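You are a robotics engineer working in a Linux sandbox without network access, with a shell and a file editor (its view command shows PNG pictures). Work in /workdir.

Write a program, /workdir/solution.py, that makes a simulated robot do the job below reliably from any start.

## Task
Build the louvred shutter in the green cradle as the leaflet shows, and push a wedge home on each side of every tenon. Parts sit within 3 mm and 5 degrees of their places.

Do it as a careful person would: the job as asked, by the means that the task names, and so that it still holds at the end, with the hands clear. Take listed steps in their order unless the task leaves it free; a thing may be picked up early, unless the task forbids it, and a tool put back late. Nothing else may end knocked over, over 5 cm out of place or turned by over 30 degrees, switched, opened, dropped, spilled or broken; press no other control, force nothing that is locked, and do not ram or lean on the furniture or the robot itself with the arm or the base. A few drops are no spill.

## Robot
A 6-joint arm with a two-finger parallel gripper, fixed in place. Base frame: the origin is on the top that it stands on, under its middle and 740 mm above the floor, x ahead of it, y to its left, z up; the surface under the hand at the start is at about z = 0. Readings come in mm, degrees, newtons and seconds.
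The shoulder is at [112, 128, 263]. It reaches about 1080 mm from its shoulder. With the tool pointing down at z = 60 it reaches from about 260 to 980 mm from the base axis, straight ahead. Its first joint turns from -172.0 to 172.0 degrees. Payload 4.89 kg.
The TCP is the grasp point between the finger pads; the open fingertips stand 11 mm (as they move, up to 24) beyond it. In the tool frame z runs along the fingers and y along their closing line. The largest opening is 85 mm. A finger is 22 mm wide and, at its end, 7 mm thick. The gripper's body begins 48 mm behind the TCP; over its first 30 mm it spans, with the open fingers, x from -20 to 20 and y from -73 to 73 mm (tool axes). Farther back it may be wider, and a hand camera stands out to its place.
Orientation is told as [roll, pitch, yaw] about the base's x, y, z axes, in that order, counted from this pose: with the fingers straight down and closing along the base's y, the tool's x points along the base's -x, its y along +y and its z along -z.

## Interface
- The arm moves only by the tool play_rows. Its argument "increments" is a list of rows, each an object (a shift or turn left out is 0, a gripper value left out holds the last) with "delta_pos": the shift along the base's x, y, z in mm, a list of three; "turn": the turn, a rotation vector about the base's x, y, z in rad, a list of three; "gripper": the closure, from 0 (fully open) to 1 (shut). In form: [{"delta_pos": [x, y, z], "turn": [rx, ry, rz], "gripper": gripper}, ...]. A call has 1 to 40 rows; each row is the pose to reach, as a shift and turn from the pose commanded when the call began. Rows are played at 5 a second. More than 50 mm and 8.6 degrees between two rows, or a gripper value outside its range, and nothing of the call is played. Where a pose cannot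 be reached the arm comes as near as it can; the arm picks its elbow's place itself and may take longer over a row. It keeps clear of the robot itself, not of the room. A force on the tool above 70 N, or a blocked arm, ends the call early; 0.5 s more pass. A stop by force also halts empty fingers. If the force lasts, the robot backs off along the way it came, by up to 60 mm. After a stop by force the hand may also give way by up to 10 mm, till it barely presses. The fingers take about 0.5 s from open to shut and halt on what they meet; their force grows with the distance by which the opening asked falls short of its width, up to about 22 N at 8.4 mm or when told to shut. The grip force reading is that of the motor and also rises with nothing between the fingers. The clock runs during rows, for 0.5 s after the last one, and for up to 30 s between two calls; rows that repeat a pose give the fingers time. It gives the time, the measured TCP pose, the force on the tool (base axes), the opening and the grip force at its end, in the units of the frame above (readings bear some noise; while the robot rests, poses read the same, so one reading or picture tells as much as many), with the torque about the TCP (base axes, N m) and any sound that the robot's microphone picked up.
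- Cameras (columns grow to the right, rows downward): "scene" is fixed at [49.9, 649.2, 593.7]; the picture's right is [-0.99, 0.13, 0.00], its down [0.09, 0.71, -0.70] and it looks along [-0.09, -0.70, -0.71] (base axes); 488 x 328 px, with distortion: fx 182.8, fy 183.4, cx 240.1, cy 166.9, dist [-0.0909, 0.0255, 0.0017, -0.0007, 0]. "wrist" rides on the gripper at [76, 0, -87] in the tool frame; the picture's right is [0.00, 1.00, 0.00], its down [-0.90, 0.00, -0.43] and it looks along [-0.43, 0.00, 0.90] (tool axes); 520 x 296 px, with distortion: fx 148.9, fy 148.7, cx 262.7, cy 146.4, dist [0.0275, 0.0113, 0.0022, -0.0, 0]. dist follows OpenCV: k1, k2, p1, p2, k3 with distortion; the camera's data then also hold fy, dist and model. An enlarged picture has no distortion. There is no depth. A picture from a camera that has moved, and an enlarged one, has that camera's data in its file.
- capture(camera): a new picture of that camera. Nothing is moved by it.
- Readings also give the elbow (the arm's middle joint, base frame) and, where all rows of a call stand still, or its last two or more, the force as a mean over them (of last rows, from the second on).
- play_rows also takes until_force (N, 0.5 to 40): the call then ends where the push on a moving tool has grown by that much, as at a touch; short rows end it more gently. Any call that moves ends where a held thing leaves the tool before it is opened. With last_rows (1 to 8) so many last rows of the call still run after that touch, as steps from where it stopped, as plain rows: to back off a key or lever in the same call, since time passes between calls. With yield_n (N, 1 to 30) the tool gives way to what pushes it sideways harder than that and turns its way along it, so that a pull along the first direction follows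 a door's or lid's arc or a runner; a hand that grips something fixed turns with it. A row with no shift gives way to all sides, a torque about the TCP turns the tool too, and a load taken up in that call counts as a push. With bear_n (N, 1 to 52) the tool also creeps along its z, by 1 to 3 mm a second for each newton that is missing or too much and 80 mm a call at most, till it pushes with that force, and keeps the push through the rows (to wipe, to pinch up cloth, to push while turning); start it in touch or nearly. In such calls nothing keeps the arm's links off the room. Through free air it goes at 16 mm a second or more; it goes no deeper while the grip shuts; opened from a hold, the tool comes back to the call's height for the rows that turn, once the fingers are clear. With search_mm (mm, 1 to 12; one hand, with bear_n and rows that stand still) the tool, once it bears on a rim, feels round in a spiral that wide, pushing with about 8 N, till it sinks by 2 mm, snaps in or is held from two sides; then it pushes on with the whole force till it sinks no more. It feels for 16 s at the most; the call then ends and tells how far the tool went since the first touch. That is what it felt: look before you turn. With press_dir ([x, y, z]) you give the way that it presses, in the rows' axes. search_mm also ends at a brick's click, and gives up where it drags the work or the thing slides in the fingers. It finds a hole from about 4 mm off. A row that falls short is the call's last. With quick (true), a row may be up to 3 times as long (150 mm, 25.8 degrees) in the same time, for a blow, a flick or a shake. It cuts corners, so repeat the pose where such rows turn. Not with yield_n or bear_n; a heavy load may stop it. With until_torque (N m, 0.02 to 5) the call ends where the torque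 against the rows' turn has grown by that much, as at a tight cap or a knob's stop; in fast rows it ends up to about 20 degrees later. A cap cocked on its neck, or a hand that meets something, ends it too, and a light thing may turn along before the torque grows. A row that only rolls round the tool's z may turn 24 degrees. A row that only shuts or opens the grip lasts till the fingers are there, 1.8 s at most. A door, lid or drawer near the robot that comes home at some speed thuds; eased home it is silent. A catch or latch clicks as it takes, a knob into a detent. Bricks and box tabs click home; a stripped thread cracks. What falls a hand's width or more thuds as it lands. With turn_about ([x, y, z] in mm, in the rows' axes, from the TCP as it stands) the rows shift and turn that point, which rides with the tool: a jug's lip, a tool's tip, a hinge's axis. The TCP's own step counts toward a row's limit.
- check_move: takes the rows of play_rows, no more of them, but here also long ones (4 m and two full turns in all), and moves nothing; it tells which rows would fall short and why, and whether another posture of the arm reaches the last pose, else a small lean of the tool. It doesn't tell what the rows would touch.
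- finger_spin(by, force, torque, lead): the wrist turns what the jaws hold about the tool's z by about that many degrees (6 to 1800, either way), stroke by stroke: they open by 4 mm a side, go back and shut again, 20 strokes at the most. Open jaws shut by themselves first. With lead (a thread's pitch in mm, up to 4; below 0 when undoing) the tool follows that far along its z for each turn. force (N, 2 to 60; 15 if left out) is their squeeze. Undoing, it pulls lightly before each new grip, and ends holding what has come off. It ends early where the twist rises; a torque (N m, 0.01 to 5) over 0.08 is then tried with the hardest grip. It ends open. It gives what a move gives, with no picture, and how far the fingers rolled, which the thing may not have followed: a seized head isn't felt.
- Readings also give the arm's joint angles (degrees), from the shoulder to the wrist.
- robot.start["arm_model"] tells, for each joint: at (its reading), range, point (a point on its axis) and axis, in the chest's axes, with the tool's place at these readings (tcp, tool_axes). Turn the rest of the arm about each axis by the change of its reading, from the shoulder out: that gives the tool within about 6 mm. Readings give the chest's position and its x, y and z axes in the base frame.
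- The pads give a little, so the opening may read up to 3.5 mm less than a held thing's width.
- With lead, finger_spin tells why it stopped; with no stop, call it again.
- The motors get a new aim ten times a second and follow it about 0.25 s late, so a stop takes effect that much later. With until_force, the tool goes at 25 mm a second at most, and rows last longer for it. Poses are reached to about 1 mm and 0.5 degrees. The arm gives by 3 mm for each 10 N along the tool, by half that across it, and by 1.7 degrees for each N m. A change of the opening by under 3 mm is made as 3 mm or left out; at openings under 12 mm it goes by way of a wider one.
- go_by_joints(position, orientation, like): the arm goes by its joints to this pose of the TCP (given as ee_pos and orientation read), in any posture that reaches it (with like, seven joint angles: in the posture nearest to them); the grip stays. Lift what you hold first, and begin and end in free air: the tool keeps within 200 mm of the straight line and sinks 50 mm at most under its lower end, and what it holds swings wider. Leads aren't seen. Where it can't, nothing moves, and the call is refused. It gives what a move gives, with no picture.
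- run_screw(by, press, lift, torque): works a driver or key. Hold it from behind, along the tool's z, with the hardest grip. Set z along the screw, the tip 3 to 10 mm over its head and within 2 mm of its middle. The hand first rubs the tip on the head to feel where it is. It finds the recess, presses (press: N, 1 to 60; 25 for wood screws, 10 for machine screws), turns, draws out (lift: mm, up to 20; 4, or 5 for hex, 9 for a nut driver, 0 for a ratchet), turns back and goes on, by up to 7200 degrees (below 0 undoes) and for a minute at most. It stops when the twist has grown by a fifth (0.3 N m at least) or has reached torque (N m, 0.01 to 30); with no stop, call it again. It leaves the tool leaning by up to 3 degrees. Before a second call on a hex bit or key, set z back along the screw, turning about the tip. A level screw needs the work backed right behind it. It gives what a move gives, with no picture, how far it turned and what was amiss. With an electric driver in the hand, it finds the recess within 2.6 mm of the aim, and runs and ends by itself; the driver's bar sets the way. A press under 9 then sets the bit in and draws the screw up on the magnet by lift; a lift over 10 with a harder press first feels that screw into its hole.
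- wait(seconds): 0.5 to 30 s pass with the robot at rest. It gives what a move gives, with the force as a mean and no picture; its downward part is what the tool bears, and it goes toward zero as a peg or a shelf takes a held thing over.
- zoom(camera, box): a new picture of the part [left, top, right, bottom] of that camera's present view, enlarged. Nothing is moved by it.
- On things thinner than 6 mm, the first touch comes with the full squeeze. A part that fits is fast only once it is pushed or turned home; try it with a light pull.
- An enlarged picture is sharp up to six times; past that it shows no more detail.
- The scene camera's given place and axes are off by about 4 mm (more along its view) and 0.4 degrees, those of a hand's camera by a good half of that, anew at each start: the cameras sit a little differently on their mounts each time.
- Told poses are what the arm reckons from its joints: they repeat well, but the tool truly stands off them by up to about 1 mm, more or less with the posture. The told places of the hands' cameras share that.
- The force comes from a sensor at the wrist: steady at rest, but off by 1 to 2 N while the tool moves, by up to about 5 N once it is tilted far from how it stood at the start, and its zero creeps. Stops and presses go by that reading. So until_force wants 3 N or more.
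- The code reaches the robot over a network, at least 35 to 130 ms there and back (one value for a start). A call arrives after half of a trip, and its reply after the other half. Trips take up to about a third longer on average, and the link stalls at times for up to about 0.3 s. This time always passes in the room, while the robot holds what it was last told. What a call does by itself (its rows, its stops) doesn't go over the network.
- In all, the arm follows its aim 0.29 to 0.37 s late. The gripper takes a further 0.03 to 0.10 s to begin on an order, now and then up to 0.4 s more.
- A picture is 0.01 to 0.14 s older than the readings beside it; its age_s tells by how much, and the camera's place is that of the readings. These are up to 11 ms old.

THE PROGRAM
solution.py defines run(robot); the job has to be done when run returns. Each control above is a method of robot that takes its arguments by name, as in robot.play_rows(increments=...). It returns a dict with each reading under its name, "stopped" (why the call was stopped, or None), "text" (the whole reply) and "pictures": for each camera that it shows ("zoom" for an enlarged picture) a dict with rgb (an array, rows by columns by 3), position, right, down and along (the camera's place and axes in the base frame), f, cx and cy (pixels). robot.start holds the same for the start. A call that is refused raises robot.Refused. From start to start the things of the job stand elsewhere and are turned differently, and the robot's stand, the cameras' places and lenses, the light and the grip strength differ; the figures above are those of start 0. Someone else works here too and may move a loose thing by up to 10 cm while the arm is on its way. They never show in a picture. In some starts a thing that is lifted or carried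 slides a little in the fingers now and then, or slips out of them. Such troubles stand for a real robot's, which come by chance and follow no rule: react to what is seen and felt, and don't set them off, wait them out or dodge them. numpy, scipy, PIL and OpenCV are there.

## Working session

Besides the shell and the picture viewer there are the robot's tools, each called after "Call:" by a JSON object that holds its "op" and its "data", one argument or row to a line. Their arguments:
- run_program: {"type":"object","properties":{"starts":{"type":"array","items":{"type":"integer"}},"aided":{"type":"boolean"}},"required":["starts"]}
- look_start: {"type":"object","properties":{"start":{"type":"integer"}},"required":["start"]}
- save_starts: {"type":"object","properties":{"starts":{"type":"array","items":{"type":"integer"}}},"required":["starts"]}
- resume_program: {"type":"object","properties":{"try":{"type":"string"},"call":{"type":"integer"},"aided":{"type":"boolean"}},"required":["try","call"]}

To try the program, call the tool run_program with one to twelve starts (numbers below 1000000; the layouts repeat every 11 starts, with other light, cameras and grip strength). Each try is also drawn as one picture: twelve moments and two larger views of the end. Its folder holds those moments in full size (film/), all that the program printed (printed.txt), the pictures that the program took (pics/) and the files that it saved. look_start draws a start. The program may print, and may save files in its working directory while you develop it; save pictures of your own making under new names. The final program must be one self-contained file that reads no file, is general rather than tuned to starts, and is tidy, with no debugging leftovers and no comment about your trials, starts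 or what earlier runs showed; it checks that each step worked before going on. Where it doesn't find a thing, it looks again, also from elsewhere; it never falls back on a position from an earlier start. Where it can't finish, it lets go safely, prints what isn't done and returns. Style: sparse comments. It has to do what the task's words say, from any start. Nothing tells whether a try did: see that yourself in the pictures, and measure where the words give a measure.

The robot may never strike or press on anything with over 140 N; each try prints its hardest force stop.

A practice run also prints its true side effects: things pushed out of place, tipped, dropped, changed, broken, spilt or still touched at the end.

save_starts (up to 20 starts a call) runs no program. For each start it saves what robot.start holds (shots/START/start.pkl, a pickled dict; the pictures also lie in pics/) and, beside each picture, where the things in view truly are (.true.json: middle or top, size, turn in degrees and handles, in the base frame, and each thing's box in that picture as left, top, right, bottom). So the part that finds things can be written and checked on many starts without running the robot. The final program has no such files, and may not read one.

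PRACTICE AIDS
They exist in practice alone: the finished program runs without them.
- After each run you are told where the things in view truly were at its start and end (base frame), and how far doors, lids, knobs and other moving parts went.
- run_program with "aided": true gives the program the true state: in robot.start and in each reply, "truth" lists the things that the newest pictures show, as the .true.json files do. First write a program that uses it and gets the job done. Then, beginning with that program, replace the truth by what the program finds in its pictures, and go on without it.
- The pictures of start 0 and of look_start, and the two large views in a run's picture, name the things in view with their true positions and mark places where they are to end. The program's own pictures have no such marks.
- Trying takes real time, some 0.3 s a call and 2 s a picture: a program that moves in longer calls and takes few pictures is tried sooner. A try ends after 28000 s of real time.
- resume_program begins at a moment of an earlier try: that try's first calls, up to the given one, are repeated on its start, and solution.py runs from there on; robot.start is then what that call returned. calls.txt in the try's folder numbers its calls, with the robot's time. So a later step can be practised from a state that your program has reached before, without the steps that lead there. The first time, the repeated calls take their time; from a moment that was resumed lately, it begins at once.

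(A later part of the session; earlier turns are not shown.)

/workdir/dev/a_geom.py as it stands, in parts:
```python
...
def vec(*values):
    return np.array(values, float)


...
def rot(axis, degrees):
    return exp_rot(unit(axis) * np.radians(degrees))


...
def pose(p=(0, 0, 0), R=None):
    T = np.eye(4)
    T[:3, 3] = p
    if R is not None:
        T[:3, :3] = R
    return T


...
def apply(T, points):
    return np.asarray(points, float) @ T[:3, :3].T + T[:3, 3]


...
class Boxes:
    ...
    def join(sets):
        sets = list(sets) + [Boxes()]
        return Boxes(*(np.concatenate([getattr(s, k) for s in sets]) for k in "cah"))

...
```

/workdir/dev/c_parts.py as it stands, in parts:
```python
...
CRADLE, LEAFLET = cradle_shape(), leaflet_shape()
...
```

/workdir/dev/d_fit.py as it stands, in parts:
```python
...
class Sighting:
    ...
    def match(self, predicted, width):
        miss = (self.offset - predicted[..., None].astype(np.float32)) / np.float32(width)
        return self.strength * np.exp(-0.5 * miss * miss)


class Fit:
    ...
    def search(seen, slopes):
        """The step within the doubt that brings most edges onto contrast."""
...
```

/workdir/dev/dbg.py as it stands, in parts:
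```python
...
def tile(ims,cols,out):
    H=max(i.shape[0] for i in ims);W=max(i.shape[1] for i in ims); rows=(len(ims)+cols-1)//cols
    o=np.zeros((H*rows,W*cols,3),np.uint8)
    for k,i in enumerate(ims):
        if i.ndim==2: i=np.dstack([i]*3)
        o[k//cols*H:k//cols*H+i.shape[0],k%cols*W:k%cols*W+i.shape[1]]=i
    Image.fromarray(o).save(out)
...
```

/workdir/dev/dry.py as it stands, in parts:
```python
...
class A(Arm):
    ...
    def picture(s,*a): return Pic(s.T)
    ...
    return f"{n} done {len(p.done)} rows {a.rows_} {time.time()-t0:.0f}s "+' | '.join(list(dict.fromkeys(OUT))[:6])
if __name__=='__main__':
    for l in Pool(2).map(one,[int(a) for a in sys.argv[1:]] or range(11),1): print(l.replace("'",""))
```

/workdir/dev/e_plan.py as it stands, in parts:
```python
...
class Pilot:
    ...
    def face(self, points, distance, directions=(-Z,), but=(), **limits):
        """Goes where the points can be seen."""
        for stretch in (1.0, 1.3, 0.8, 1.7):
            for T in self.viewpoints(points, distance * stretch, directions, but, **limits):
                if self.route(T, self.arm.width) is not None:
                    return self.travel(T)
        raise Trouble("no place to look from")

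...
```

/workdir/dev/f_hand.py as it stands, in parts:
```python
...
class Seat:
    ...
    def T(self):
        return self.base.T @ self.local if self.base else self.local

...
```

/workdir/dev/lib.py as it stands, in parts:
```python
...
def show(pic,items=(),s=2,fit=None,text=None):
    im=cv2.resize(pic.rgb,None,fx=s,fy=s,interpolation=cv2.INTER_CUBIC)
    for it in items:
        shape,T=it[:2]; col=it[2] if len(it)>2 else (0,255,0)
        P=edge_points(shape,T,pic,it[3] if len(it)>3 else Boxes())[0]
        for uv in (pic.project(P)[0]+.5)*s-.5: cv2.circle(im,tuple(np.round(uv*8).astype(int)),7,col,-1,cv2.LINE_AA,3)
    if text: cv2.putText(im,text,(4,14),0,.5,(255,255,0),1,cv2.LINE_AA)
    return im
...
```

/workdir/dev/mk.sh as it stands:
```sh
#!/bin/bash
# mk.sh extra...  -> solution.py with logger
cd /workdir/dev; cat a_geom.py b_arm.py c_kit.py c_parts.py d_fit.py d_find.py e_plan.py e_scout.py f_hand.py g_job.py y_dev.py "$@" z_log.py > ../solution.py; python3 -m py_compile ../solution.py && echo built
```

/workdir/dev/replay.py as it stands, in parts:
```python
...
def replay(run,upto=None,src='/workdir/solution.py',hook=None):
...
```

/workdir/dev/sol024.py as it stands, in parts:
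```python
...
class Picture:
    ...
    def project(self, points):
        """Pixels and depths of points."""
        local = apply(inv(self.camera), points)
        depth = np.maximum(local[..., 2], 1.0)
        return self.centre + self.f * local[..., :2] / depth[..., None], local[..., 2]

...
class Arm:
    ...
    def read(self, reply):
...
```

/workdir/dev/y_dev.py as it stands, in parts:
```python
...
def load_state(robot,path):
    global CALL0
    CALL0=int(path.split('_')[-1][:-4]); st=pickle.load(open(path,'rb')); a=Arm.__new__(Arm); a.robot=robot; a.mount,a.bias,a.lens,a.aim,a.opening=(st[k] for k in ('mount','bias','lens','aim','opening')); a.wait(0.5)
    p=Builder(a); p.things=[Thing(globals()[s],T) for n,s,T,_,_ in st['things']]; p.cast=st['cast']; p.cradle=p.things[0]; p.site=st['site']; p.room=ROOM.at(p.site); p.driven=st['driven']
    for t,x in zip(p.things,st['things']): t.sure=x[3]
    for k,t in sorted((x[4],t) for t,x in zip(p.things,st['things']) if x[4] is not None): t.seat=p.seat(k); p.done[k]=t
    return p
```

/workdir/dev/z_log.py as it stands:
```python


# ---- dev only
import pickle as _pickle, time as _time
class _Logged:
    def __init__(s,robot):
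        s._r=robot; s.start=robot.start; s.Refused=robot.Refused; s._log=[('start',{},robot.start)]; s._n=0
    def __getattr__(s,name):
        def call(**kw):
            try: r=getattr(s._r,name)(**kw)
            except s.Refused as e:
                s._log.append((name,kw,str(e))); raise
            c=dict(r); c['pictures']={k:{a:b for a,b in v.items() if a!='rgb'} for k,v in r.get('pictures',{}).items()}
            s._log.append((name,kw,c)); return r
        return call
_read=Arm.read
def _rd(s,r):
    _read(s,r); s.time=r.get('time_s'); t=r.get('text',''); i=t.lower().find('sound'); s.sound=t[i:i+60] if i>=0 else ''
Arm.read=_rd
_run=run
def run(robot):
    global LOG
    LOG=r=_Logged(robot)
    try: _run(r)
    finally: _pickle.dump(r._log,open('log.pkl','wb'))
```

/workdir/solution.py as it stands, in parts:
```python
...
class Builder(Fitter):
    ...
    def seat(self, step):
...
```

View /workdir/pics/m.png

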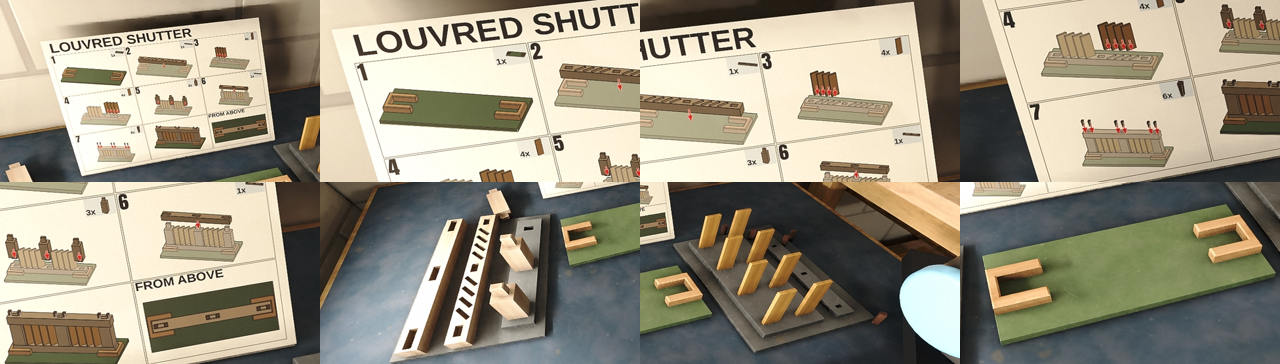

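```bash
cd /workdir/dev && cat > e14.py <<'E'
def run(robot):
    p=load_state(robot,'/workdir/runs/026_start22/state_685.pkl'); a=p.arm
    Lf=[t for t in p.things if t.shape is LEAFLET][0]; F=Lf.T@pose((0,0,2),rot(X,60.3)); ims=[]
    pts=apply(F,[(x,y,0) for x in (-68,68) for y in (8,95)])
    p.face(pts,210,[p.site[:3,:3]@vec(0,.9,-1)],[Lf])
    for x0,x1,y0,y1 in ((-66,66,10,92),(0,66,45,85)):
        pic=a.picture(apply(F,[(x,y,0) for x in (x0,x1) for y in (y0,y1)])); k=700/(x1-x0)
        gx,gy=np.meshgrid(x0+np.arange(700)/k,y1-np.arange(430)/k); uv=pic.project(apply(F,np.dstack([gx,gy,0*gx])))[0].astype(np.float32)
        ims.append(cv2.remap(pic.rgb,uv[...,0],uv[...,1],cv2.INTER_CUBIC))
    cv2.imwrite('leaf.png',np.hstack(ims)[...,::-1])
E
./mk.sh e14.py
```

```text
built
```

Call:
{"op": "resume_program", "data": {
  "try": "026_start22",
  "call": 685
}}

```text
start 22: the program ran to its end; ended at 1095 s after 4 calls; force stops 0; side effects: none; picture: runs/028_start22/film.png
truly, at the start (base frame, mm): lower stile middle [55.0, 393.0, 23.0], turned 45.0 degrees; upper stile middle [23.0, 533.0, 22.0], turned 52.0 degrees; tenoned rail middle [44.0, 250.0, 76.0], turned -45.0 degrees; tenoned rail middle [121.0, 329.0, 76.0], turned -45.0 degrees; tenoned rail middle [238.0, 490.0, 67.0], turned -174.0 degrees; oak slat middle [407.0, -85.0, 64.0], turned -48.0 degrees; oak slat middle [453.0, -135.0, 64.0], turned -48.0 degrees; oak slat middle [466.0, -31.0, 64.0], turned -48.0 degrees; oak slat middle [512.0, -81.0, 64.0], turned -48.0 degrees; oak slat middle [526.0, 23.0, 64.0], turned -48.0 degrees; oak slat middle [571.0, -27.0, 64.0], turned -48.0 degrees; oak slat middle [585.0, 77.0, 64.0], turned -48.0 degrees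; oak slat middle [631.0, 26.0, 64.0], turned -48.0 degrees; small walnut wedge middle [345.0, -240.0, 17.0], turned -24.0 degrees; small walnut wedge middle [538.0, -217.0, 25.0], turned -63.0 degrees; small walnut wedge middle [629.0, 79.0, 25.0], turned 155.0 degrees
truly, at the end (base frame, mm): lower stile middle [312.0, 184.0, 29.0], turned -45.0 degrees; upper stile middle [312.0, 184.0, 149.0], turned -45.0 degrees; tenoned rail middle [214.0, 281.0, 98.0], turned -45.0 degrees; tenoned rail middle [410.0, 86.0, 98.0], turned -45.0 degrees; tenoned rail middle [312.0, 184.0, 98.0], turned 135.0 degrees; oak slat middle [288.0, 207.0, 86.0], turned 0.0 degrees; oak slat middle [335.0, 161.0, 86.0], turned 0.0 degrees; oak slat middle [254.0, 241.0, 86.0], turned 0.0 degrees; oak slat middle [271.0, 224.0, 86.0], turned 0.0 degrees; oak slat middle [352.0, 144.0, 86.0], turned 0.0 degrees; oak slat middle [237.0, 258.0, 86.0], turned 0.0 degrees; oak slat middle [386.0, 110.0, 86.0], turned 0.0 degrees; oak slat middle [369.0, 127.0, 86.0], turned 0.0 degrees; small walnut wedge middle [400.0, 96.0, 163.0], turned -44.0 degrees; small walnut wedge middle [303.0, 193.0, 163.0], turned -45.0 degrees; small walnut wedge middle [420.0, 77.0, 163.0], turned 134.0 degrees
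```

View /workdir/runs/028_start22/leaf.png

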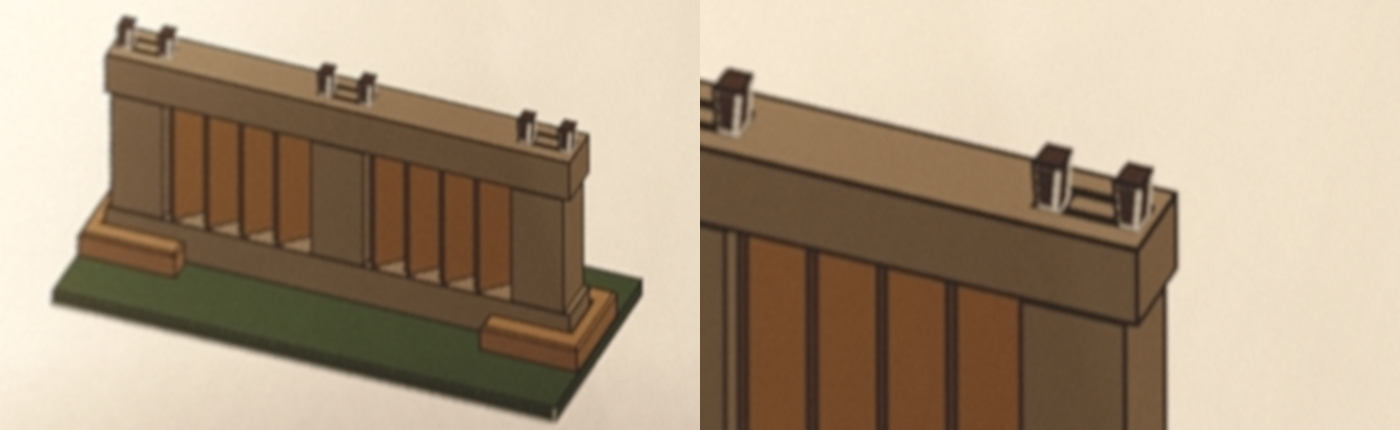

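```bash
cd /workdir/dev && ./mk.sh && OMP_NUM_THREADS=1 python3 dry.py 6 10
```

```text
built
6 done 19 rows 2270 25s 
10 done 19 rows 2185 37s 
```

Call:
{"op": "run_program", "data": {
  "starts": [23,28,30,32,25],
  "aided": true
}}

```text
start 23: the program ran to its end; ended at 1492 s after 981 calls; force stops 0; side effects: none; picture: runs/029_start23/film.png
truly, at the start (base frame, mm): lower stile middle [843.0, 360.0, 23.0], turned -50.0 degrees; upper stile middle [900.0, 407.0, 23.0], turned -50.0 degrees; tenoned rail middle [702.0, 384.0, 76.0], turned -140.0 degrees; tenoned rail middle [773.0, 300.0, 76.0], turned -140.0 degrees; tenoned rail middle [984.0, 208.0, 18.0], turned -90.0 degrees; oak slat middle [336.0, 25.0, 64.0], turned -135.0 degrees; oak slat middle [288.0, -23.0, 64.0], turned -135.0 degrees; oak slat middle [392.0, -32.0, 64.0], turned -135.0 degrees; oak slat middle [344.0, -80.0, 64.0], turned -135.0 degrees; oak slat middle [449.0, -88.0, 64.0], turned -135.0 degrees; oak slat middle [401.0, -136.0, 64.0], turned -135.0 degrees; oak slat middle [506.0, -145.0, 64.0], turned -135.0 degrees; oak slat middle [457.0, -193.0, 64.0], turned -135.0 degrees; small walnut wedge middle [241.0, -182.0, 3.0], turned -126.0 degrees; small walnut wedge middle [188.0, 134.0, 17.0], turned 91.0 degrees; small walnut wedge middle [334.0, -240.0, 25.0], turned -145.0 degrees
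truly, at the end (base frame, mm): lower stile middle [609.0, 113.0, 29.0], turned -135.0 degrees; upper stile middle [609.0, 113.0, 149.0], turned -135.0 degrees; tenoned rail middle [609.0, 113.0, 98.0], turned -135.0 degrees; tenoned rail middle [707.0, 211.0, 98.0], turned -135.0 degrees; tenoned rail middle [511.0, 16.0, 98.0], turned 45.0 degrees; oak slat middle [535.0, 39.0, 86.0], turned 90.0 degrees; oak slat middle [683.0, 187.0, 86.0], turned -90.0 degrees; oak slat middle [552.0, 56.0, 86.0], turned -90.0 degrees; oak slat middle [666.0, 170.0, 86.0], turned -90.0 degrees; oak slat middle [569.0, 73.0, 86.0], turned -90.0 degrees; oak slat middle [649.0, 153.0, 86.0], turned -90.0 degrees; oak slat middle [586.0, 90.0, 86.0], turned -90.0 degrees; oak slat middle [632.0, 137.0, 86.0], turned -90.0 degrees; small walnut wedge middle [522.0, 25.0, 163.0], turned -135.0 degrees; small walnut wedge middle [697.0, 201.0, 163.0], turned 47.0 degrees; small walnut wedge middle [619.0, 123.0, 163.0], turned -135.0 degrees
The shutter is built and wedged.

start 28: the program ran to its end; ended at 996 s after 641 calls; force stops 0; side effects: none; picture: runs/029_start28/film.png
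truly, at the start (base frame, mm): lower stile middle [827.0, 387.0, 23.0], turned -41.0 degrees; upper stile middle [876.0, 442.0, 23.0], turned -41.0 degrees; tenoned rail middle [684.0, 390.0, 76.0], turned -131.0 degrees; tenoned rail middle [766.0, 318.0, 76.0], turned -131.0 degrees; tenoned rail middle [848.0, 245.0, 76.0], turned -131.0 degrees; oak slat middle [322.0, 17.0, 64.0], turned -134.0 degrees; oak slat middle [275.0, -33.0, 64.0], turned -134.0 degrees; oak slat middle [380.0, -39.0, 64.0], turned -134.0 degrees; oak slat middle [333.0, -88.0, 64.0], turned -134.0 degrees; oak slat middle [438.0, -94.0, 64.0], turned -134.0 degrees; oak slat middle [391.0, -143.0, 64.0], turned -134.0 degrees; oak slat middle [496.0, -149.0, 64.0], turned -134.0 degrees; oak slat middle [449.0, -198.0, 64.0], turned -134.0 degrees; small walnut wedge middle [247.0, 118.0, 17.0], turned 12.0 degrees; small walnut wedge middle [263.0, -87.0, 11.0], turned -42.0 degrees; small walnut wedge middle [436.0, -268.0, 25.0], turned -50.0 degrees
truly, at the end (base frame, mm): lower stile middle [608.0, 113.0, 29.0], turned -135.0 degrees; upper stile middle [608.0, 113.0, 149.0], turned -135.0 degrees; tenoned rail middle [511.0, 15.0, 98.0], turned -134.0 degrees; small walnut wedge middle [696.0, 200.0, 163.0], turned 45.0 degrees; small walnut wedge middle [263.0, -87.0, 11.0], turned -42.0 degrees; small walnut wedge middle [618.0, 122.0, 163.0], turned 45.0 degrees; small walnut wedge middle [501.0, 5.0, 163.0], turned 45.0 degrees; small walnut wedge middle [599.0, 103.0, 163.0], turned 45.0 degrees; shutter cradle middle [608.0, 113.0, 16.0], turned -135.0 degrees; slat parts board middle [360.0, -117.0, 11.0], turned -134.0 degrees; louvred shutter leaflet middle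 [757.0, -128.0, 133.0], turned -137.0 degrees
Stopped: no wedge can be reached
Not done: 1 x wedge not fitted; 6 x wedge not pushed home

start 30: the program ran to its end; ended at 1596 s after 1108 calls; force stops 1, the hardest at 70 N; side effects: none; picture: runs/029_start30/film.png
truly, at the start (base frame, mm): lower stile middle [39.0, 346.0, 23.0], turned 44.0 degrees; upper stile middle [31.0, 480.0, 23.0], turned 46.0 degrees; tenoned rail middle [24.0, 203.0, 76.0], turned -46.0 degrees; tenoned rail middle [103.0, 279.0, 76.0], turned -46.0 degrees; tenoned rail middle [253.0, 462.0, 17.0], turned 95.0 degrees; oak slat middle [400.0, -159.0, 64.0], turned -45.0 degrees; oak slat middle [448.0, -207.0, 64.0], turned -45.0 degrees; oak slat middle [456.0, -103.0, 64.0], turned -45.0 degrees; oak slat middle [504.0, -151.0, 64.0], turned -45.0 degrees; oak slat middle [513.0, -46.0, 64.0], turned -45.0 degrees; oak slat middle [561.0, -94.0, 64.0], turned -45.0 degrees; oak slat middle [569.0, 11.0, 64.0], turned -45.0 degrees; oak slat middle [617.0, -37.0, 64.0], turned -45.0 degrees; small walnut wedge middle [455.0, -291.0, 17.0], turned 23.0 degrees; small walnut wedge middle [669.0, -130.0, 25.0], turned 149.0 degrees; small walnut wedge middle [654.0, -173.0, 25.0], turned 46.0 degrees
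truly, at the end (base frame, mm): lower stile middle [312.0, 113.0, 29.0], turned -45.0 degrees; upper stile middle [312.0, 113.0, 153.0], turned -45.0 degrees; tenoned rail middle [312.0, 113.0, 98.0], turned 135.0 degrees; tenoned rail middle [215.0, 211.0, 98.0], turned 135.0 degrees; tenoned rail middle [410.0, 16.0, 98.0], turned 135.0 degrees; oak slat middle [335.0, 90.0, 86.0], turned 0.0 degrees; oak slat middle [289.0, 136.0, 86.0], turned 0.0 degrees; oak slat middle [352.0, 73.0, 86.0], turned 0.0 degrees; oak slat middle [272.0, 153.0, 86.0], turned 0.0 degrees; oak slat middle [386.0, 39.0, 86.0], turned 0.0 degrees; oak slat middle [369.0, 56.0, 86.0], turned 0.0 degrees; oak slat middle [255.0, 171.0, 86.0], turned 0.0 degrees; oak slat middle [237.0, 187.0, 86.0], turned 0.0 degrees; small walnut wedge middle [205.0, 220.0, 171.0], turned 135.0 degrees; small walnut wedge middle [303.0, 123.0, 167.0], turned 135.0 degrees; small walnut wedge middle [225.0, 200.0, 170.0], turned 135.0 degrees
The shutter is built and wedged.

start 32: the program ran to its end; ended at 1474 s after 965 calls; force stops 0; side effects: none; picture: runs/029_start32/film.png
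truly, at the start (base frame, mm): lower stile middle [823.0, 377.0, 23.0], turned -42.0 degrees; upper stile middle [872.0, 432.0, 23.0], turned -42.0 degrees; tenoned rail middle [679.0, 382.0, 76.0], turned -132.0 degrees; tenoned rail middle [761.0, 308.0, 76.0], turned -132.0 degrees; tenoned rail middle [843.0, 235.0, 76.0], turned -132.0 degrees; oak slat middle [336.0, 25.0, 64.0], turned -135.0 degrees; oak slat middle [288.0, -23.0, 64.0], turned -135.0 degrees; oak slat middle [392.0, -32.0, 64.0], turned -135.0 degrees; oak slat middle [344.0, -80.0, 64.0], turned -135.0 degrees; oak slat middle [449.0, -88.0, 64.0], turned -135.0 degrees; oak slat middle [401.0, -136.0, 64.0], turned -135.0 degrees; oak slat middle [506.0, -145.0, 64.0], turned -135.0 degrees; oak slat middle [457.0, -193.0, 64.0], turned -135.0 degrees; small walnut wedge middle [291.0, -93.0, 25.0], turned -66.0 degrees; small walnut wedge middle [301.0, 119.0, 17.0], turned 25.0 degrees; small walnut wedge middle [282.0, -211.0, 17.0], turned 164.0 degrees
truly, at the end (base frame, mm): lower stile middle [608.0, 114.0, 29.0], turned -135.0 degrees; upper stile middle [609.0, 114.0, 149.0], turned -135.0 degrees; tenoned rail middle [511.0, 16.0, 98.0], turned -135.0 degrees; tenoned rail middle [609.0, 114.0, 98.0], turned -135.0 degrees; tenoned rail middle [707.0, 211.0, 98.0], turned -135.0 degrees; oak slat middle [534.0, 40.0, 86.0], turned 90.0 degrees; oak slat middle [683.0, 188.0, 86.0], turned -90.0 degrees; oak slat middle [551.0, 57.0, 86.0], turned -90.0 degrees; oak slat middle [666.0, 171.0, 86.0], turned -90.0 degrees; oak slat middle [568.0, 73.0, 86.0], turned -90.0 degrees; oak slat middle [649.0, 154.0, 86.0], turned -90.0 degrees; oak slat middle [585.0, 90.0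, 86.0], turned -90.0 degrees; oak slat middle [632.0, 137.0, 86.0], turned -90.0 degrees; small walnut wedge middle [717.0, 221.0, 163.0], turned 45.0 degrees; small walnut wedge middle [697.0, 201.0, 163.0], turned 45.0 degrees; small walnut wedge middle [600.0, 104.0, 163.0], turned -135.0 degrees
The shutter is built and wedged.

start 25: the program ran to its end; ended at 1082 s after 702 calls; force stops 0; side effects: none; picture: runs/029_start25/film.png
truly, at the start (base frame, mm): lower stile middle [69.0, 393.0, 23.0], turned 36.0 degrees; upper stile middle [26.0, 453.0, 23.0], turned 36.0 degrees; tenoned rail middle [35.0, 254.0, 76.0], turned -54.0 degrees; tenoned rail middle [124.0, 319.0, 76.0], turned -54.0 degrees; tenoned rail middle [337.0, 461.0, 19.0], turned 121.0 degrees; oak slat middle [435.0, -124.0, 64.0], turned -45.0 degrees; oak slat middle [483.0, -172.0, 64.0], turned -45.0 degrees; oak slat middle [491.0, -67.0, 64.0], turned -45.0 degrees; oak slat middle [540.0, -115.0, 64.0], turned -45.0 degrees; oak slat middle [548.0, -11.0, 64.0], turned -45.0 degrees; oak slat middle [596.0, -59.0, 64.0], turned -45.0 degrees; oak slat middle [605.0, 46.0, 64.0], turned -45.0 degrees; oak slat middle [653.0, -2.0, 64.0], turned -45.0 degrees; small walnut wedge middle [408.0, -305.0, 17.0], turned -132.0 degrees; small walnut wedge middle [568.0, -224.0, 25.0], turned -37.0 degrees; small walnut wedge middle [658.0, -71.0, 25.0], turned 134.0 degrees
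truly, at the end (base frame, mm): lower stile middle [347.0, 148.0, 29.0], turned -45.0 degrees; upper stile middle [347.0, 149.0, 149.0], turned -45.0 degrees; tenoned rail middle [250.0, 246.0, 98.0], turned -45.0 degrees; tenoned rail middle [347.0, 148.0, 98.0], turned -45.0 degrees; tenoned rail middle [445.0, 51.0, 98.0], turned 135.0 degrees; oak slat middle [307.0, 189.0, 86.0], turned 0.0 degrees; oak slat middle [324.0, 172.0, 86.0], turned 0.0 degrees; oak slat middle [273.0, 223.0, 86.0], turned 0.0 degrees; oak slat middle [290.0, 206.0, 86.0], turned 0.0 degrees; oak slat middle [388.0, 108.0, 86.0], turned 0.0 degrees; oak slat middle [371.0, 125.0, 86.0], turned 0.0 degrees; oak slat middle [421.0, 74.0, 86.0], turned 0.0 degrees; oak slat middle [404.0, 91.0, 86.0], turned 0.0 degrees; small walnut wedge middle [260.0, 237.0, 163.0], turned -45.0 degrees; small walnut wedge middle [338.0, 159.0, 163.0], turned -45.0 degrees; small walnut wedge middle [358.0, 139.0, 163.0], turned 135.0 degrees
The shutter is built and wedged.
```

```bash
cd /workdir/dev && cat > sm.py <<'E'
# compact summary of runs' notes: one token per handling
import sys,re,glob
for pat in sys.argv[1:]:
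  for d in sorted(glob.glob(f'/workdir/runs/{pat}')):
    out=[]; cur=None
    for l in open(d+'/notes.txt'):
        l=l.strip()
        if l.startswith('== grasp'):
            m=re.match(r'== grasp (\w)\w* ?\w* \[(.*?)\] (\S+) (\S+) (\S+) (\S+) .* to \[(.*?)\] call (\d+)',l)
            z=float(m[7].split()[2]); odd=float(m[3])>20
            out.append(m[1]+(f"({m[4]}{'s'+m[5] if m[5]!='0' else ''},w{m[6]},z{z:.0f}@{m[8]})" if odd else '')); 
        elif l.startswith('rim') : out[-1]+='.'
        elif l.startswith('== drag'): out.append('DRAG@'+l.split()[-1])
        elif l.startswith('!!'): out.append('<'+re.sub(r"Trouble|Lost|[()']|None|stopped in.*|the |call ",'',l[3:]).strip()+'>')
        elif l.startswith('after'):
            s=float(l.split()[-2])
            if s<.5: out[-1]+=f'a{s}'
        elif l.startswith('retouch'): out.append('R'+l.split()[1][2:])
        elif l.startswith('cradle'): out.append('cal%.2f'%float(re.search(r'\] (0\.\d+)',l)[1]))
    print(d.split('/')[-1],' '.join(out))
E
python3 sm.py '029*'
```

```text
029_start23 cal0.79 l. s. s.......... <slat does not go in 164>. s..... s. s.. s.. s.... s. s. r.. r. r(-102,w34,z18@464) r(-38,w34,z98@483). u. w(38s0.0,w8.6,z170@569).......... <wedge does not go in 652>.......... w(-38s0.0,w8.6,z170@746). w. w. w. w. DRAG@858 w(-20s0.0,w34,z3@872) w(-38s0.0,w11.6,z170@893). R-1.1 R-1.2 R-1.1 R-0.9 R-1.1 R-1.1
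029_start25 cal0.78 l. s. s.. s. s.. s. s. s. s. r.. r. r(90s0.0,w20,z17@347) r(-35s0.0,w20,z98@366). u. <wedge is not where it was seen 453> <wedge is not where it was seen 473> w. w. w. w. w. w. R-1.6 R-1.7 R-1.0 R-1.2 R-0.9 R-0.9
029_start28 cal0.77 l. s. s. s.......... <slat does not go in 189>. s.. s. s. s.. s. s. r.. r.... r.. u. w. w.. w. w. w. <no wedge can be reached 641> <no wedge can be reached 641> <no wedge can be reached 641> <no wedge can be reached 641> <no wedge can be reached 641> <no wedge can be reached 641> <no wedge can be reached 641>
029_start30 cal0.80 l.......... <lower stile does not go in 131> l. s.. s........ s. s.. s.. s.... s...... s.. r. r...... r(-90,w36,z17@563) r(-38,w36,z66@582) r.. u.......... <upper stile does not go in 714> u. <wedge is not where it was seen 783> w. w. w. w. w(72s0.0,w11.6,z3@958) w(45s0.0,w11.6,z170@979). w(0s0.0,w34,z3@1004) w(-38s0.0,w11.6,z170@1025). R-1.3 R-2.6 R-1.3 R-1.2 R-0.9 R-0.2
029_start32 cal0.75 l.......... <lower stile does not go in 132> l.......... <lower stile does not go in 218> l. s.. s.......... <slat does not go in 358>.. s. s.. s. s. s. s. s... r........ r. r. u. w. w. w. w. w. w(-110s0.0,w11.6,z3@858) w(-38s0.0,w11.6,z170@879). R-0.5 R-0.4 R-0.6 R-0.5 R-0.4 R-0.6
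```

```bash
cd /workdir/dev && cat > lg.py <<'E'
# lg.py run call [nlines]: the notes of the handling that holds that call, compactly
import sys,re
L=open(f'/workdir/runs/{sys.argv[1]}/notes.txt').read().splitlines(); c=int(sys.argv[2]); n=int(sys.argv[3]) if len(sys.argv)>3 else 30
i=max(k for k,l in enumerate(L) if l.startswith('==') and int(l.split()[-1])<=c)
out=[]
for l in L[i:]:
    if out and l.startswith('=='): break
    if re.match(r'\s+(servo|down|ease|lift)',l) and 'all' not in sys.argv: continue
    l=re.sub(r'stopped in row.*','STOP',l); l=re.sub(r' t \d+|aim-p \[0. 0. 0.\]| w [\d.]+(?= *(STOP|$))','',l) if 'shut' not in l else l
    if 'base' in l: l=re.sub(r' \[[^\[]*\]$','',l)
    out.append(re.sub(r'\s+',' ',l).replace('[ ','[').replace('-0. ','0 ').replace('0. ','0 ').strip())
print('\n'.join(out[:n]))
E
python3 lg.py 029_start30 100 22; python3 lg.py 029_start32 100 16; python3 lg.py 029_start32 230 12
```

```text
== grasp lower stile [39. 346. 23.] 6.0 12 0 34 [1. 0 0.] to [311. 114. 29.] call 42
pre lower stile [0.4 -0.3 -0.1][0 0.2 0.1] 0.87 120
shut t 86 aim-p [0.4 -0.2 0 ] F [0.4 0.3 0.1] w 33.9
held [-0.5 0.4 0 ][0 0 -0.2] 0.86 105 slid [-0.6 0.4 -0.5][0 0.4 -0.2] 0.86
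base [0.8 -0.1 0 ][0 0 -0.1] 0.78 79
held [0 0.1 0 ][0 0.1 0 ] 0.87 105 slid [0 0.1 -0.2][0 0.2 0 ] 0.87
base [1.9 -0.4 0 ][0 0 -0.1] 0.76 71
rim h=-5.9 aim-p [0 0.7 -0.1] F [2.1 -0.3 0.4]
in h=8.7 F [0.4 -0.1 2.6] STOP
bear h=-0.1 aim-p [0.3 -0.1 -3.2] F [1.8 -0.1 7.4]
bear h=0.0 aim-p [0.2 0 -5.1] F [0.9 -0.1 13.9]
held [0.1 0.1 0 ][-0.1 2.8 0 ] 0.86 105 slid [-0.2 0.1 -1.4][0 3.8 0 ] 0.86
base [2.3 -0.4 0 ][0 0 -0.2] 0.75 71
rim h=-5.5 aim-p [-0.3 0.4 -0.5] F [2.3 -0.9 0.5]
in h=9.3 F [0.3 0 -0.4] STOP
bear h=0.6 aim-p [-0.6 0.4 -3.5] F [1.4 -0.3 9.2]
bear h=0.8 aim-p [-0.9 0.7 -5.3] F [-0.2 -0.7 17.5]
held [0.1 0.2 0 ][0 3. 0.] 0.86 108 slid [-0.1 0.2 -1.2][0 3.9 0.1] 0.86
base [2.3 -0.3 0 ][0 0 -0.2] 0.75 67
rim h=-3.5 F [1.2 0.5 -1.1] STOP
held [0.4 0 0 ][0 -0.4 0 ] 0.86 106 slid [0.1 0 -2.9][0 1.8 0 ] 0.86
base [2. -0.3 0 ][0 0 -0.2] 0.76 64
== grasp lower stile [823. 378. 23.] 0.0 0 0 34 [0 0 0.] to [609. 115. 29.] call 44
pre lower stile [0.5 0.7 -0.1][0.1 0.2 0 ] 0.87 123
shut t 98 aim-p [0.4 0 0.3] F [-0.1 0 -0.1] w 34.0
held [0.4 0.3 0 ][0.1 0.2 0 ] 0.85 109 slid [0.4 0.3 0 ][0.1 0.2 0 ] 0.85
base [1.9 -0.1 0 ][0 0 -0.1] 0.78 68
held [-0.1 0 0 ][0.1 -0.1 -0.1] 0.86 109 slid [0 0 0.][0.1 -0.1 -0.1] 0.86
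base [2.8 -0.1 0 ][0 0 -0.] 0.74 63
rim h=-5.2 aim-p [0.3 0.6 -0.8] F [-1.4 0.1 0.9]
in h=8.2 F [-0.7 -0.8 2.3] STOP
bear h=0.1 aim-p [-0.1 0 -3.1] F [-4. -4.1 6.6]
bear h=0.1 aim-p [-0.2 0 -5.1] F [-8.3 -1.6 14.3]
held [-0.1 0.1 0 ][0 -2.8 0 ] 0.86 110 slid [-0.1 0.1 0.2][0 -2.9 0 ] 0.86
base [2.7 -0.2 0 ][0 0 -0.] 0.76 63
rim h=-5.1 aim-p [0.5 0.2 -0.9] F [-0.7 -0.8 1.1]
in h=8.0 F [-0.1 0.5 0.7] STOP
bear h=0.1 aim-p [-0.1 0 -3.7] F [-6. -2.5 9.2]
== grasp lower stile [521. 275. 15.] 0.0 0 0 34 [0 0 0.] to [609. 115. 29.] call 230
pre lower stile [-0.1 0 0 ][0 0.2 -0.1] 0.87 123
shut t 356 aim-p [-0.3 0.4 0 ] F [0.5 0.6 -0.2] w 34.0
held [0.5 0.3 0 ][0 -0.5 0 ] 0.86 110 slid [0.5 0.3 0 ][0 -0.5 0 ] 0.86
base [-0.1 0.5 0 ][0 0 -0.2] 0.75 68
held [-0.1 0 0 ][0 -0.1 0 ] 0.86 110 slid [-0.1 0 0.1][0 -0.1 0 ] 0.86
base [-0.3 0.5 0 ][0 0 -0.2] 0.79 65
rim h=-5.8 aim-p [-0.7 -0.2 -0.2] F [0.1 0.8 -1. ]
in h=0.1 aim-p [-0.7 -0.5 -0.3] F [0.2 -0.1 -0.4]
bear h=0.4 aim-p [-0.8 -0.5 -4. ] F [-1.6 -1.5 8.9]
bear h=0.4 aim-p [-0.8 -0.5 -6. ] F [-4.1 -0.1 13.5]
after [-0.3 -0.1 0 ][0 0 -0.2] 0.87 124
```

```bash
cd /workdir/dev && cat > rp.py <<'E'
# replay and record all Fits: FITS = list of Fit with name, pics, others, T0, call
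from replay import *
from lib import show,tile,rect,cv2
FITS=[]
def hook(g):
    F=g['Fit']; init=F.__init__
    def new(s,shape,T,pictures,twists,others=None,*a,**k):
        others=others if others is not None else g['Boxes']()
        init(s,shape,T,pictures,twists,others,*a,**k)
        s.name=[n for n,v in g.items() if v is shape][:1]; s.shape=shape; s.pics=pictures; s.others=others; s.T0=T; s.call=g['REPLAY'].k; s.twists=twists; FITS.append(s)
    F.__init__=new
def go(run,upto=None):
    g,F=replay(run,upto,src=f'/workdir/runs/{run}/solution.py',hook=hook); return g,F
def draw(f,s=2,more=()):
    return show(f.pics[0],[(x.shape,x.T,c,x.others) for x,c in zip((f,*more),((0,255,0),(255,0,255),(0,255,255)))],s,text=f"{f.call} {f.name} {f.support:.2f}")
E
cat > t45.py <<'E'
from rp import *
g,F=go('029_start32',60)
fs=[f for f in FITS if f.call>44 and not f.name]
f=fs[1]; h=[x for x in FITS if x.call==f.call][0]
tile([draw(f,2,[h])],1,'/workdir/pics/m.png'); print(f.pics[0].size,f.pics[0].f)
E
OMP_NUM_THREADS=1 python3 t45.py
```

```text
stopped: End end at 61 asking play_rows
[520. 295.] 169.6
```

View /workdir/pics/m.png

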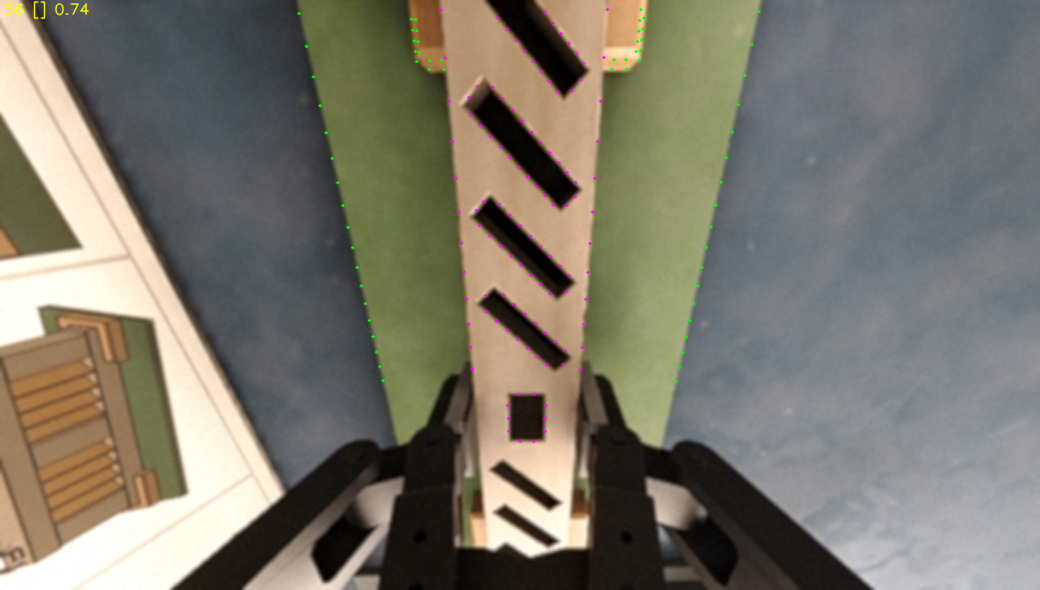

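```bash
cd /workdir/dev && python3 lg.py 029_start23 150 42 | cut -c1-90; python3 lg.py 029_start28 180 24| cut -c1-90; python3 lg.py 029_start32 350 18| cut -c1-90
```

```text
== grasp slat [344. -80 64.] 6.0 0 0 32 [0 -4. 43.] to [666. 171. 86.] call 92
pre slat [-0.6 0.4 0.2][-0.4 -0.1 0.3] 0.7 159
shut t 164 aim-p [0.4 0 -0.7] F [-0.3 0.3 0 ] w 31.9
held [0.9 0.3 0 ][0 0.3 -0.2] 0.73 121 slid [-0.7 0.3 2. ][0 -0.2 -0.2] 0.77
base [-0.1 0.6 0 ][0 0 0.1] 0.75 166
held [0 0 0.][0 0 0.3] 0.73 104 slid [0 0 0.][0 0 0.3] 0.73
base [0 0.5 0 ][0 0 0.1] 0.79 194
rim h=0.5 F [-0.7 0 0.8] STOP
held [0 0 0.][0 0.1 -0.2] 0.75 105 slid [0 0 -0.1][0 0.1 -0.2] 0.75
base [-0.2 0.3 0 ][0 0 0.1] 0.77 199
rim h=0.3 F [-0.8 0 0.6] STOP
held [0 0 0.][0 0 -0.1] 0.73 105 slid [0.1 0 -0.1][0 0 -0.1] 0.73
base [0.1 0.5 0 ][0 0 0.1] 0.75 193
rim h=1.2 F [-0.3 0.6 0.7] STOP
held [0.6 -0.1 0 ][0.1 0.1 0 ] 0.77 104 slid [0.1 -0.1 0.6][0.1 -0.1 0 ] 0.77
base [0.1 0.4 0 ][0 0 0.1] 0.75 200
rim h=0.5 F [-0.5 0.3 0.1] STOP
held [-0.1 0 0 ][0 0 0.1] 0.73 106 slid [0.4 0 -0.7][0 0.9 0.1] 0.74
base [-0.1 0.4 0 ][0 0 0.] 0.76 197
rim h=-0.3 F [-0.3 0.7 0.6] STOP
held [0 0.1 0 ][-0.1 0.1 -0.1] 0.75 105 slid [-0.3 0.1 0.4][-0.1 0 -0.1] 0.76
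base [-0.1 0.2 0 ][0 0 0.] 0.76 204
rim h=0.4 F [-0.2 0.5 0.9] STOP
held [-0.1 0.1 0 ][-0.1 0 0.2] 0.75 104 slid [-0.6 0.1 0.7][-0.1 -0.2 0.2] 0.77
base [-0.2 0.4 0 ][0 0 0.1] 0.77 197
rim h=0.4 F [-0.5 0.7 0.7] STOP
held [0.1 -0.2 0 ][0.3 -0.1 -0.1] 0.76 103 slid [-0.6 -0.2 0.8][0.2 -0.3 -0.2] 0.76
base [-0.1 0.4 0 ][0 0 0.1] 0.78 197
rim h=0.5 F [-0.2 0.2 0.4] STOP
held [-0.1 0.1 0 ][-0.1 0.4 0 ] 0.73 107 slid [-0.5 0.2 0.5][-0.2 0 0.4] 0.73
base [0 0.3 0 ][0 0 0.1] 0.75 185
rim h=0.2 F [-0.3 0.4 0.7] STOP
held [0.1 -0.1 0 ][0.1 -0.4 0 ] 0.75 102 slid [-0.5 -0.1 0.7][0.1 -0.6 -0.1] 0.75
base [0 0.4 0 ][0 0 0.1] 0.76 196
rim h=0.6 F [-0.3 0.2 0.7] STOP
!! Trouble('the slat does not go in') call 164 None
held [0 0.1 0 ][-0.1 0.1 0 ] 0.81 98 slid [-0.5 0.1 0.6][-0.1 -0.1 0.1] 0.81
base [-0.3 -0.6 0 ][0 0 -0.] 0.84 85
held [0.1 0.1 0 ][-0.1 0.1 -0.1] 0.8 106 slid [-0.7 0.1 0.9][-0.1 -0.2 -0.1] 0.8
base [-0.4 -0.2 0 ][0 0 -0.1] 0.81 51
rim h=-5.5 aim-p [-0.7 0.2 -0.5] F [0 0.2 -0.2]
in h=0.4 F [-0.7 0.5 0.8] STOP
== grasp slat [449. -198. 63.] 6.0 0 0 32 [0 -4. 43.] to [649. 153. 86.] call 119
pre slat [-0.4 0.5 0.1][0 -0.1 0.1] 0.75 163
shut t 209 aim-p [-0.3 -0.3 0 ] F [0.7 0.1 -0.5] w 32.0
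held [-1.5 0.4 0 ][0 -0.4 0.1] 0.72 122 slid [-0.2 0.4 -1.7][0 0 -0.] 0.74
base [-0.2 0.4 0 ][0 0 0.] 0.73 148
held [-0.1 -0.1 0 ][0.1 0.1 0.2] 0.73 106 slid [1. 0 -1.3][0 0.5 0.1] 0.74
base [-0.2 0.4 0 ][0 0 0.] 0.74 196
rim h=1.9 F [0.5 -0.1 0 ] STOP
held [1.1 0.1 0 ][-0.1 0.4 -0.2] 0.75 111 slid [1.1 0.1 0 ][-0.1 0.4 -0.2] 0.75
base [-0.1 0.3 0 ][0 0 -0.] 0.74 197
rim h=0.5 F [0.1 -0.1 0.6] STOP
held [-0.1 0 0 ][0 -0.1 -0.1] 0.73 110 slid [0.2 0 -0.4][0 0 -0.1] 0.74
base [-0.4 0.3 0 ][0 0 -0.] 0.75 197
rim h=1.1 F [1.4 -0.2 0.6] STOP
held [0.5 0 0 ][0 0.2 0 ] 0.74 109 slid [0.3 0 0.3][0 0.1 -0.1] 0.74
base [-0.3 0.3 0 ][0 0 0.] 0.74 199
rim h=0.4 F [0.5 -0.5 0.8] STOP
held [-0.1 0 0 ][0 0.5 0.1] 0.74 111 slid [0.2 0 -0.5][0 0.6 0.1] 0.74
base [-0.1 0.5 0 ][0 0 -0.] 0.73 173
rim h=0.5 F [0.3 -0.3 0.8] STOP
held [0.1 0 0 ][-0.1 -0.5 0 ] 0.74 106 slid [-0.4 0 0.7][-0.1 -0.7 0 ] 0.75
base [-0.4 0.4 0 ][0 0 -0.] 0.74 196
rim h=-0.8 F [0.4 0.5 -0.1] STOP
held [0 0 0.][0 0 -0.1] 0.74 109 slid [-0.1 0 0.1][0 0 -0.1] 0.74
== grasp slat [345. -79. 63.] 6.0 0 0 32 [0 -4. 43.] to [666. 172. 86.] call 289
pre slat [-0.3 0.6 0.1][-0.2 0 0 ] 0.68 159
shut t 446 aim-p [-0.1 -0.4 0.3] F [0 -0.1 0.3] w 32.0
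held [-0.4 0.4 0 ][0.1 -0.3 -0.4] 0.74 117 slid [-1. 0.4 0.7][0 -0.4 -0.4] 0.75
base [-0.5 0.4 0 ][0 0 -0.1] 0.75 171
held [0 0 0.][0.1 0 -0.2] 0.71 104 slid [-0.6 0 0.7][0 -0.2 -0.2] 0.72
base [-0.3 0.3 0 ][0 0 -0.1] 0.76 200
rim h=-0.8 F [0.2 0.8 1.1] STOP
held [0 0 0.][0 0.1 -0.1] 0.69 106 slid [-0.5 0 0.5][0 -0.1 -0.1] 0.69
base [-0.5 0.5 0 ][0 0 -0.] 0.74 203
rim h=-0.2 F [-0.1 0.1 0.4] STOP
held [0 0 0.][0 0 0.] 0.68 106 slid [-0.4 0 0.5][0 -0.1 0 ] 0.68
base [-0.4 0.2 0 ][0 0 -0.] 0.74 202
rim h=-0.9 F [-0.2 0.1 0 ] STOP
held [0 0 -0.][-0.1 0.3 0.2] 0.7 104 slid [-0.6 0 0.8][-0.1 0.1 0.3] 0.7
base [-0.4 0.3 0 ][0 0 0.] 0.73 202
rim h=0.5 F [0.1 0.1 0.3] STOP
held [-0.1 0.1 0 ][-0.1 0.5 0 ] 0.7 107 slid [0.2 0.1 -0.4][-0.1 0.6 0 ] 0.7
```

```bash
cd /workdir/dev && cat > t46.py <<'E'
# collects insertion tries (and their pictures) from replays
from replay import *
from multiprocessing import Pool
def one(run):
    REC=[]
    def hook(g):
        old=g['Fitter'].sight
        def sight(s,seat,goal,doubt=1.0):
            pics=[]; op=s.arm.picture
            def pic(*a): pics.append(op(*a)); return pics[-1]
            s.arm.picture=pic; g0=s.grip.copy(); r=old(s,seat,goal,doubt); del s.arm.picture; p=pics[0]
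            REC.append(dict(tag='sight',name=s.held.name,grip0=g0,grip=s.grip.copy(),goal=r,seat=seat.T,rgb=p.rgb,f=p.f,centre=p.centre,told=p.told,mount=s.arm.mount,width=s.arm.width,q=s.arm.q,call=g['REPLAY'].k)); return r
        g['Fitter'].sight=sight
        def st(s,tag,h=None):
            if tag in('shut','rim','in','ease') and (s.held or tag=='shut'):
                L=sys._getframe(1).f_locals
                REC.append(dict(tag=tag,h=h,T=s.arm.T.copy(),aim=s.arm.aim.copy(),grip=s.grip,goal=L.get('goal'),name=(s.held or L['part']).name,F=s.arm.force,tq=s.arm.torque,call=g['REPLAY'].k,tool=(L.get('grasp') or s.grasp).tool,pads=(L.get('grasp') or s.grasp).pads,seat=L['seat'].T if 'seat' in L else None,depth=L['seat'].depth if 'seat' in L else None,base=L['seat'].base.name if 'seat' in L and L['seat'].base else None))
        g['Pilot'].st=st
    replay(run,src=f'/workdir/runs/{run}/solution.py',hook=hook); pickle.dump(REC,open(f'/tmp/rec_{run}.pkl','wb')); return len(REC)
if __name__=='__main__': print(Pool(2).map(one,sys.argv[1:],1))
E
time OMP_NUM_THREADS=1 python3 t46.py 026_start22 026_start21 029_start23 029_start25 029_start28 029_start30 029_start32
```

```text
The shutter is built and wedged.
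The shutter is built and wedged.
Stopped: no wedge can be reached
Not done: 1 x wedge not fitted; 6 x wedge not pushed home
The shutter is built and wedged.
Stopped: no place to look from
Not done: 6 x wedge not fitted; 6 x wedge not pushed home
The shutter is built and wedged.
The shutter is built and wedged.
[136, 84, 204, 117, 146, 221, 218]
real	4m48.412s
user	8m51.345s
sys	0m11.846s
```

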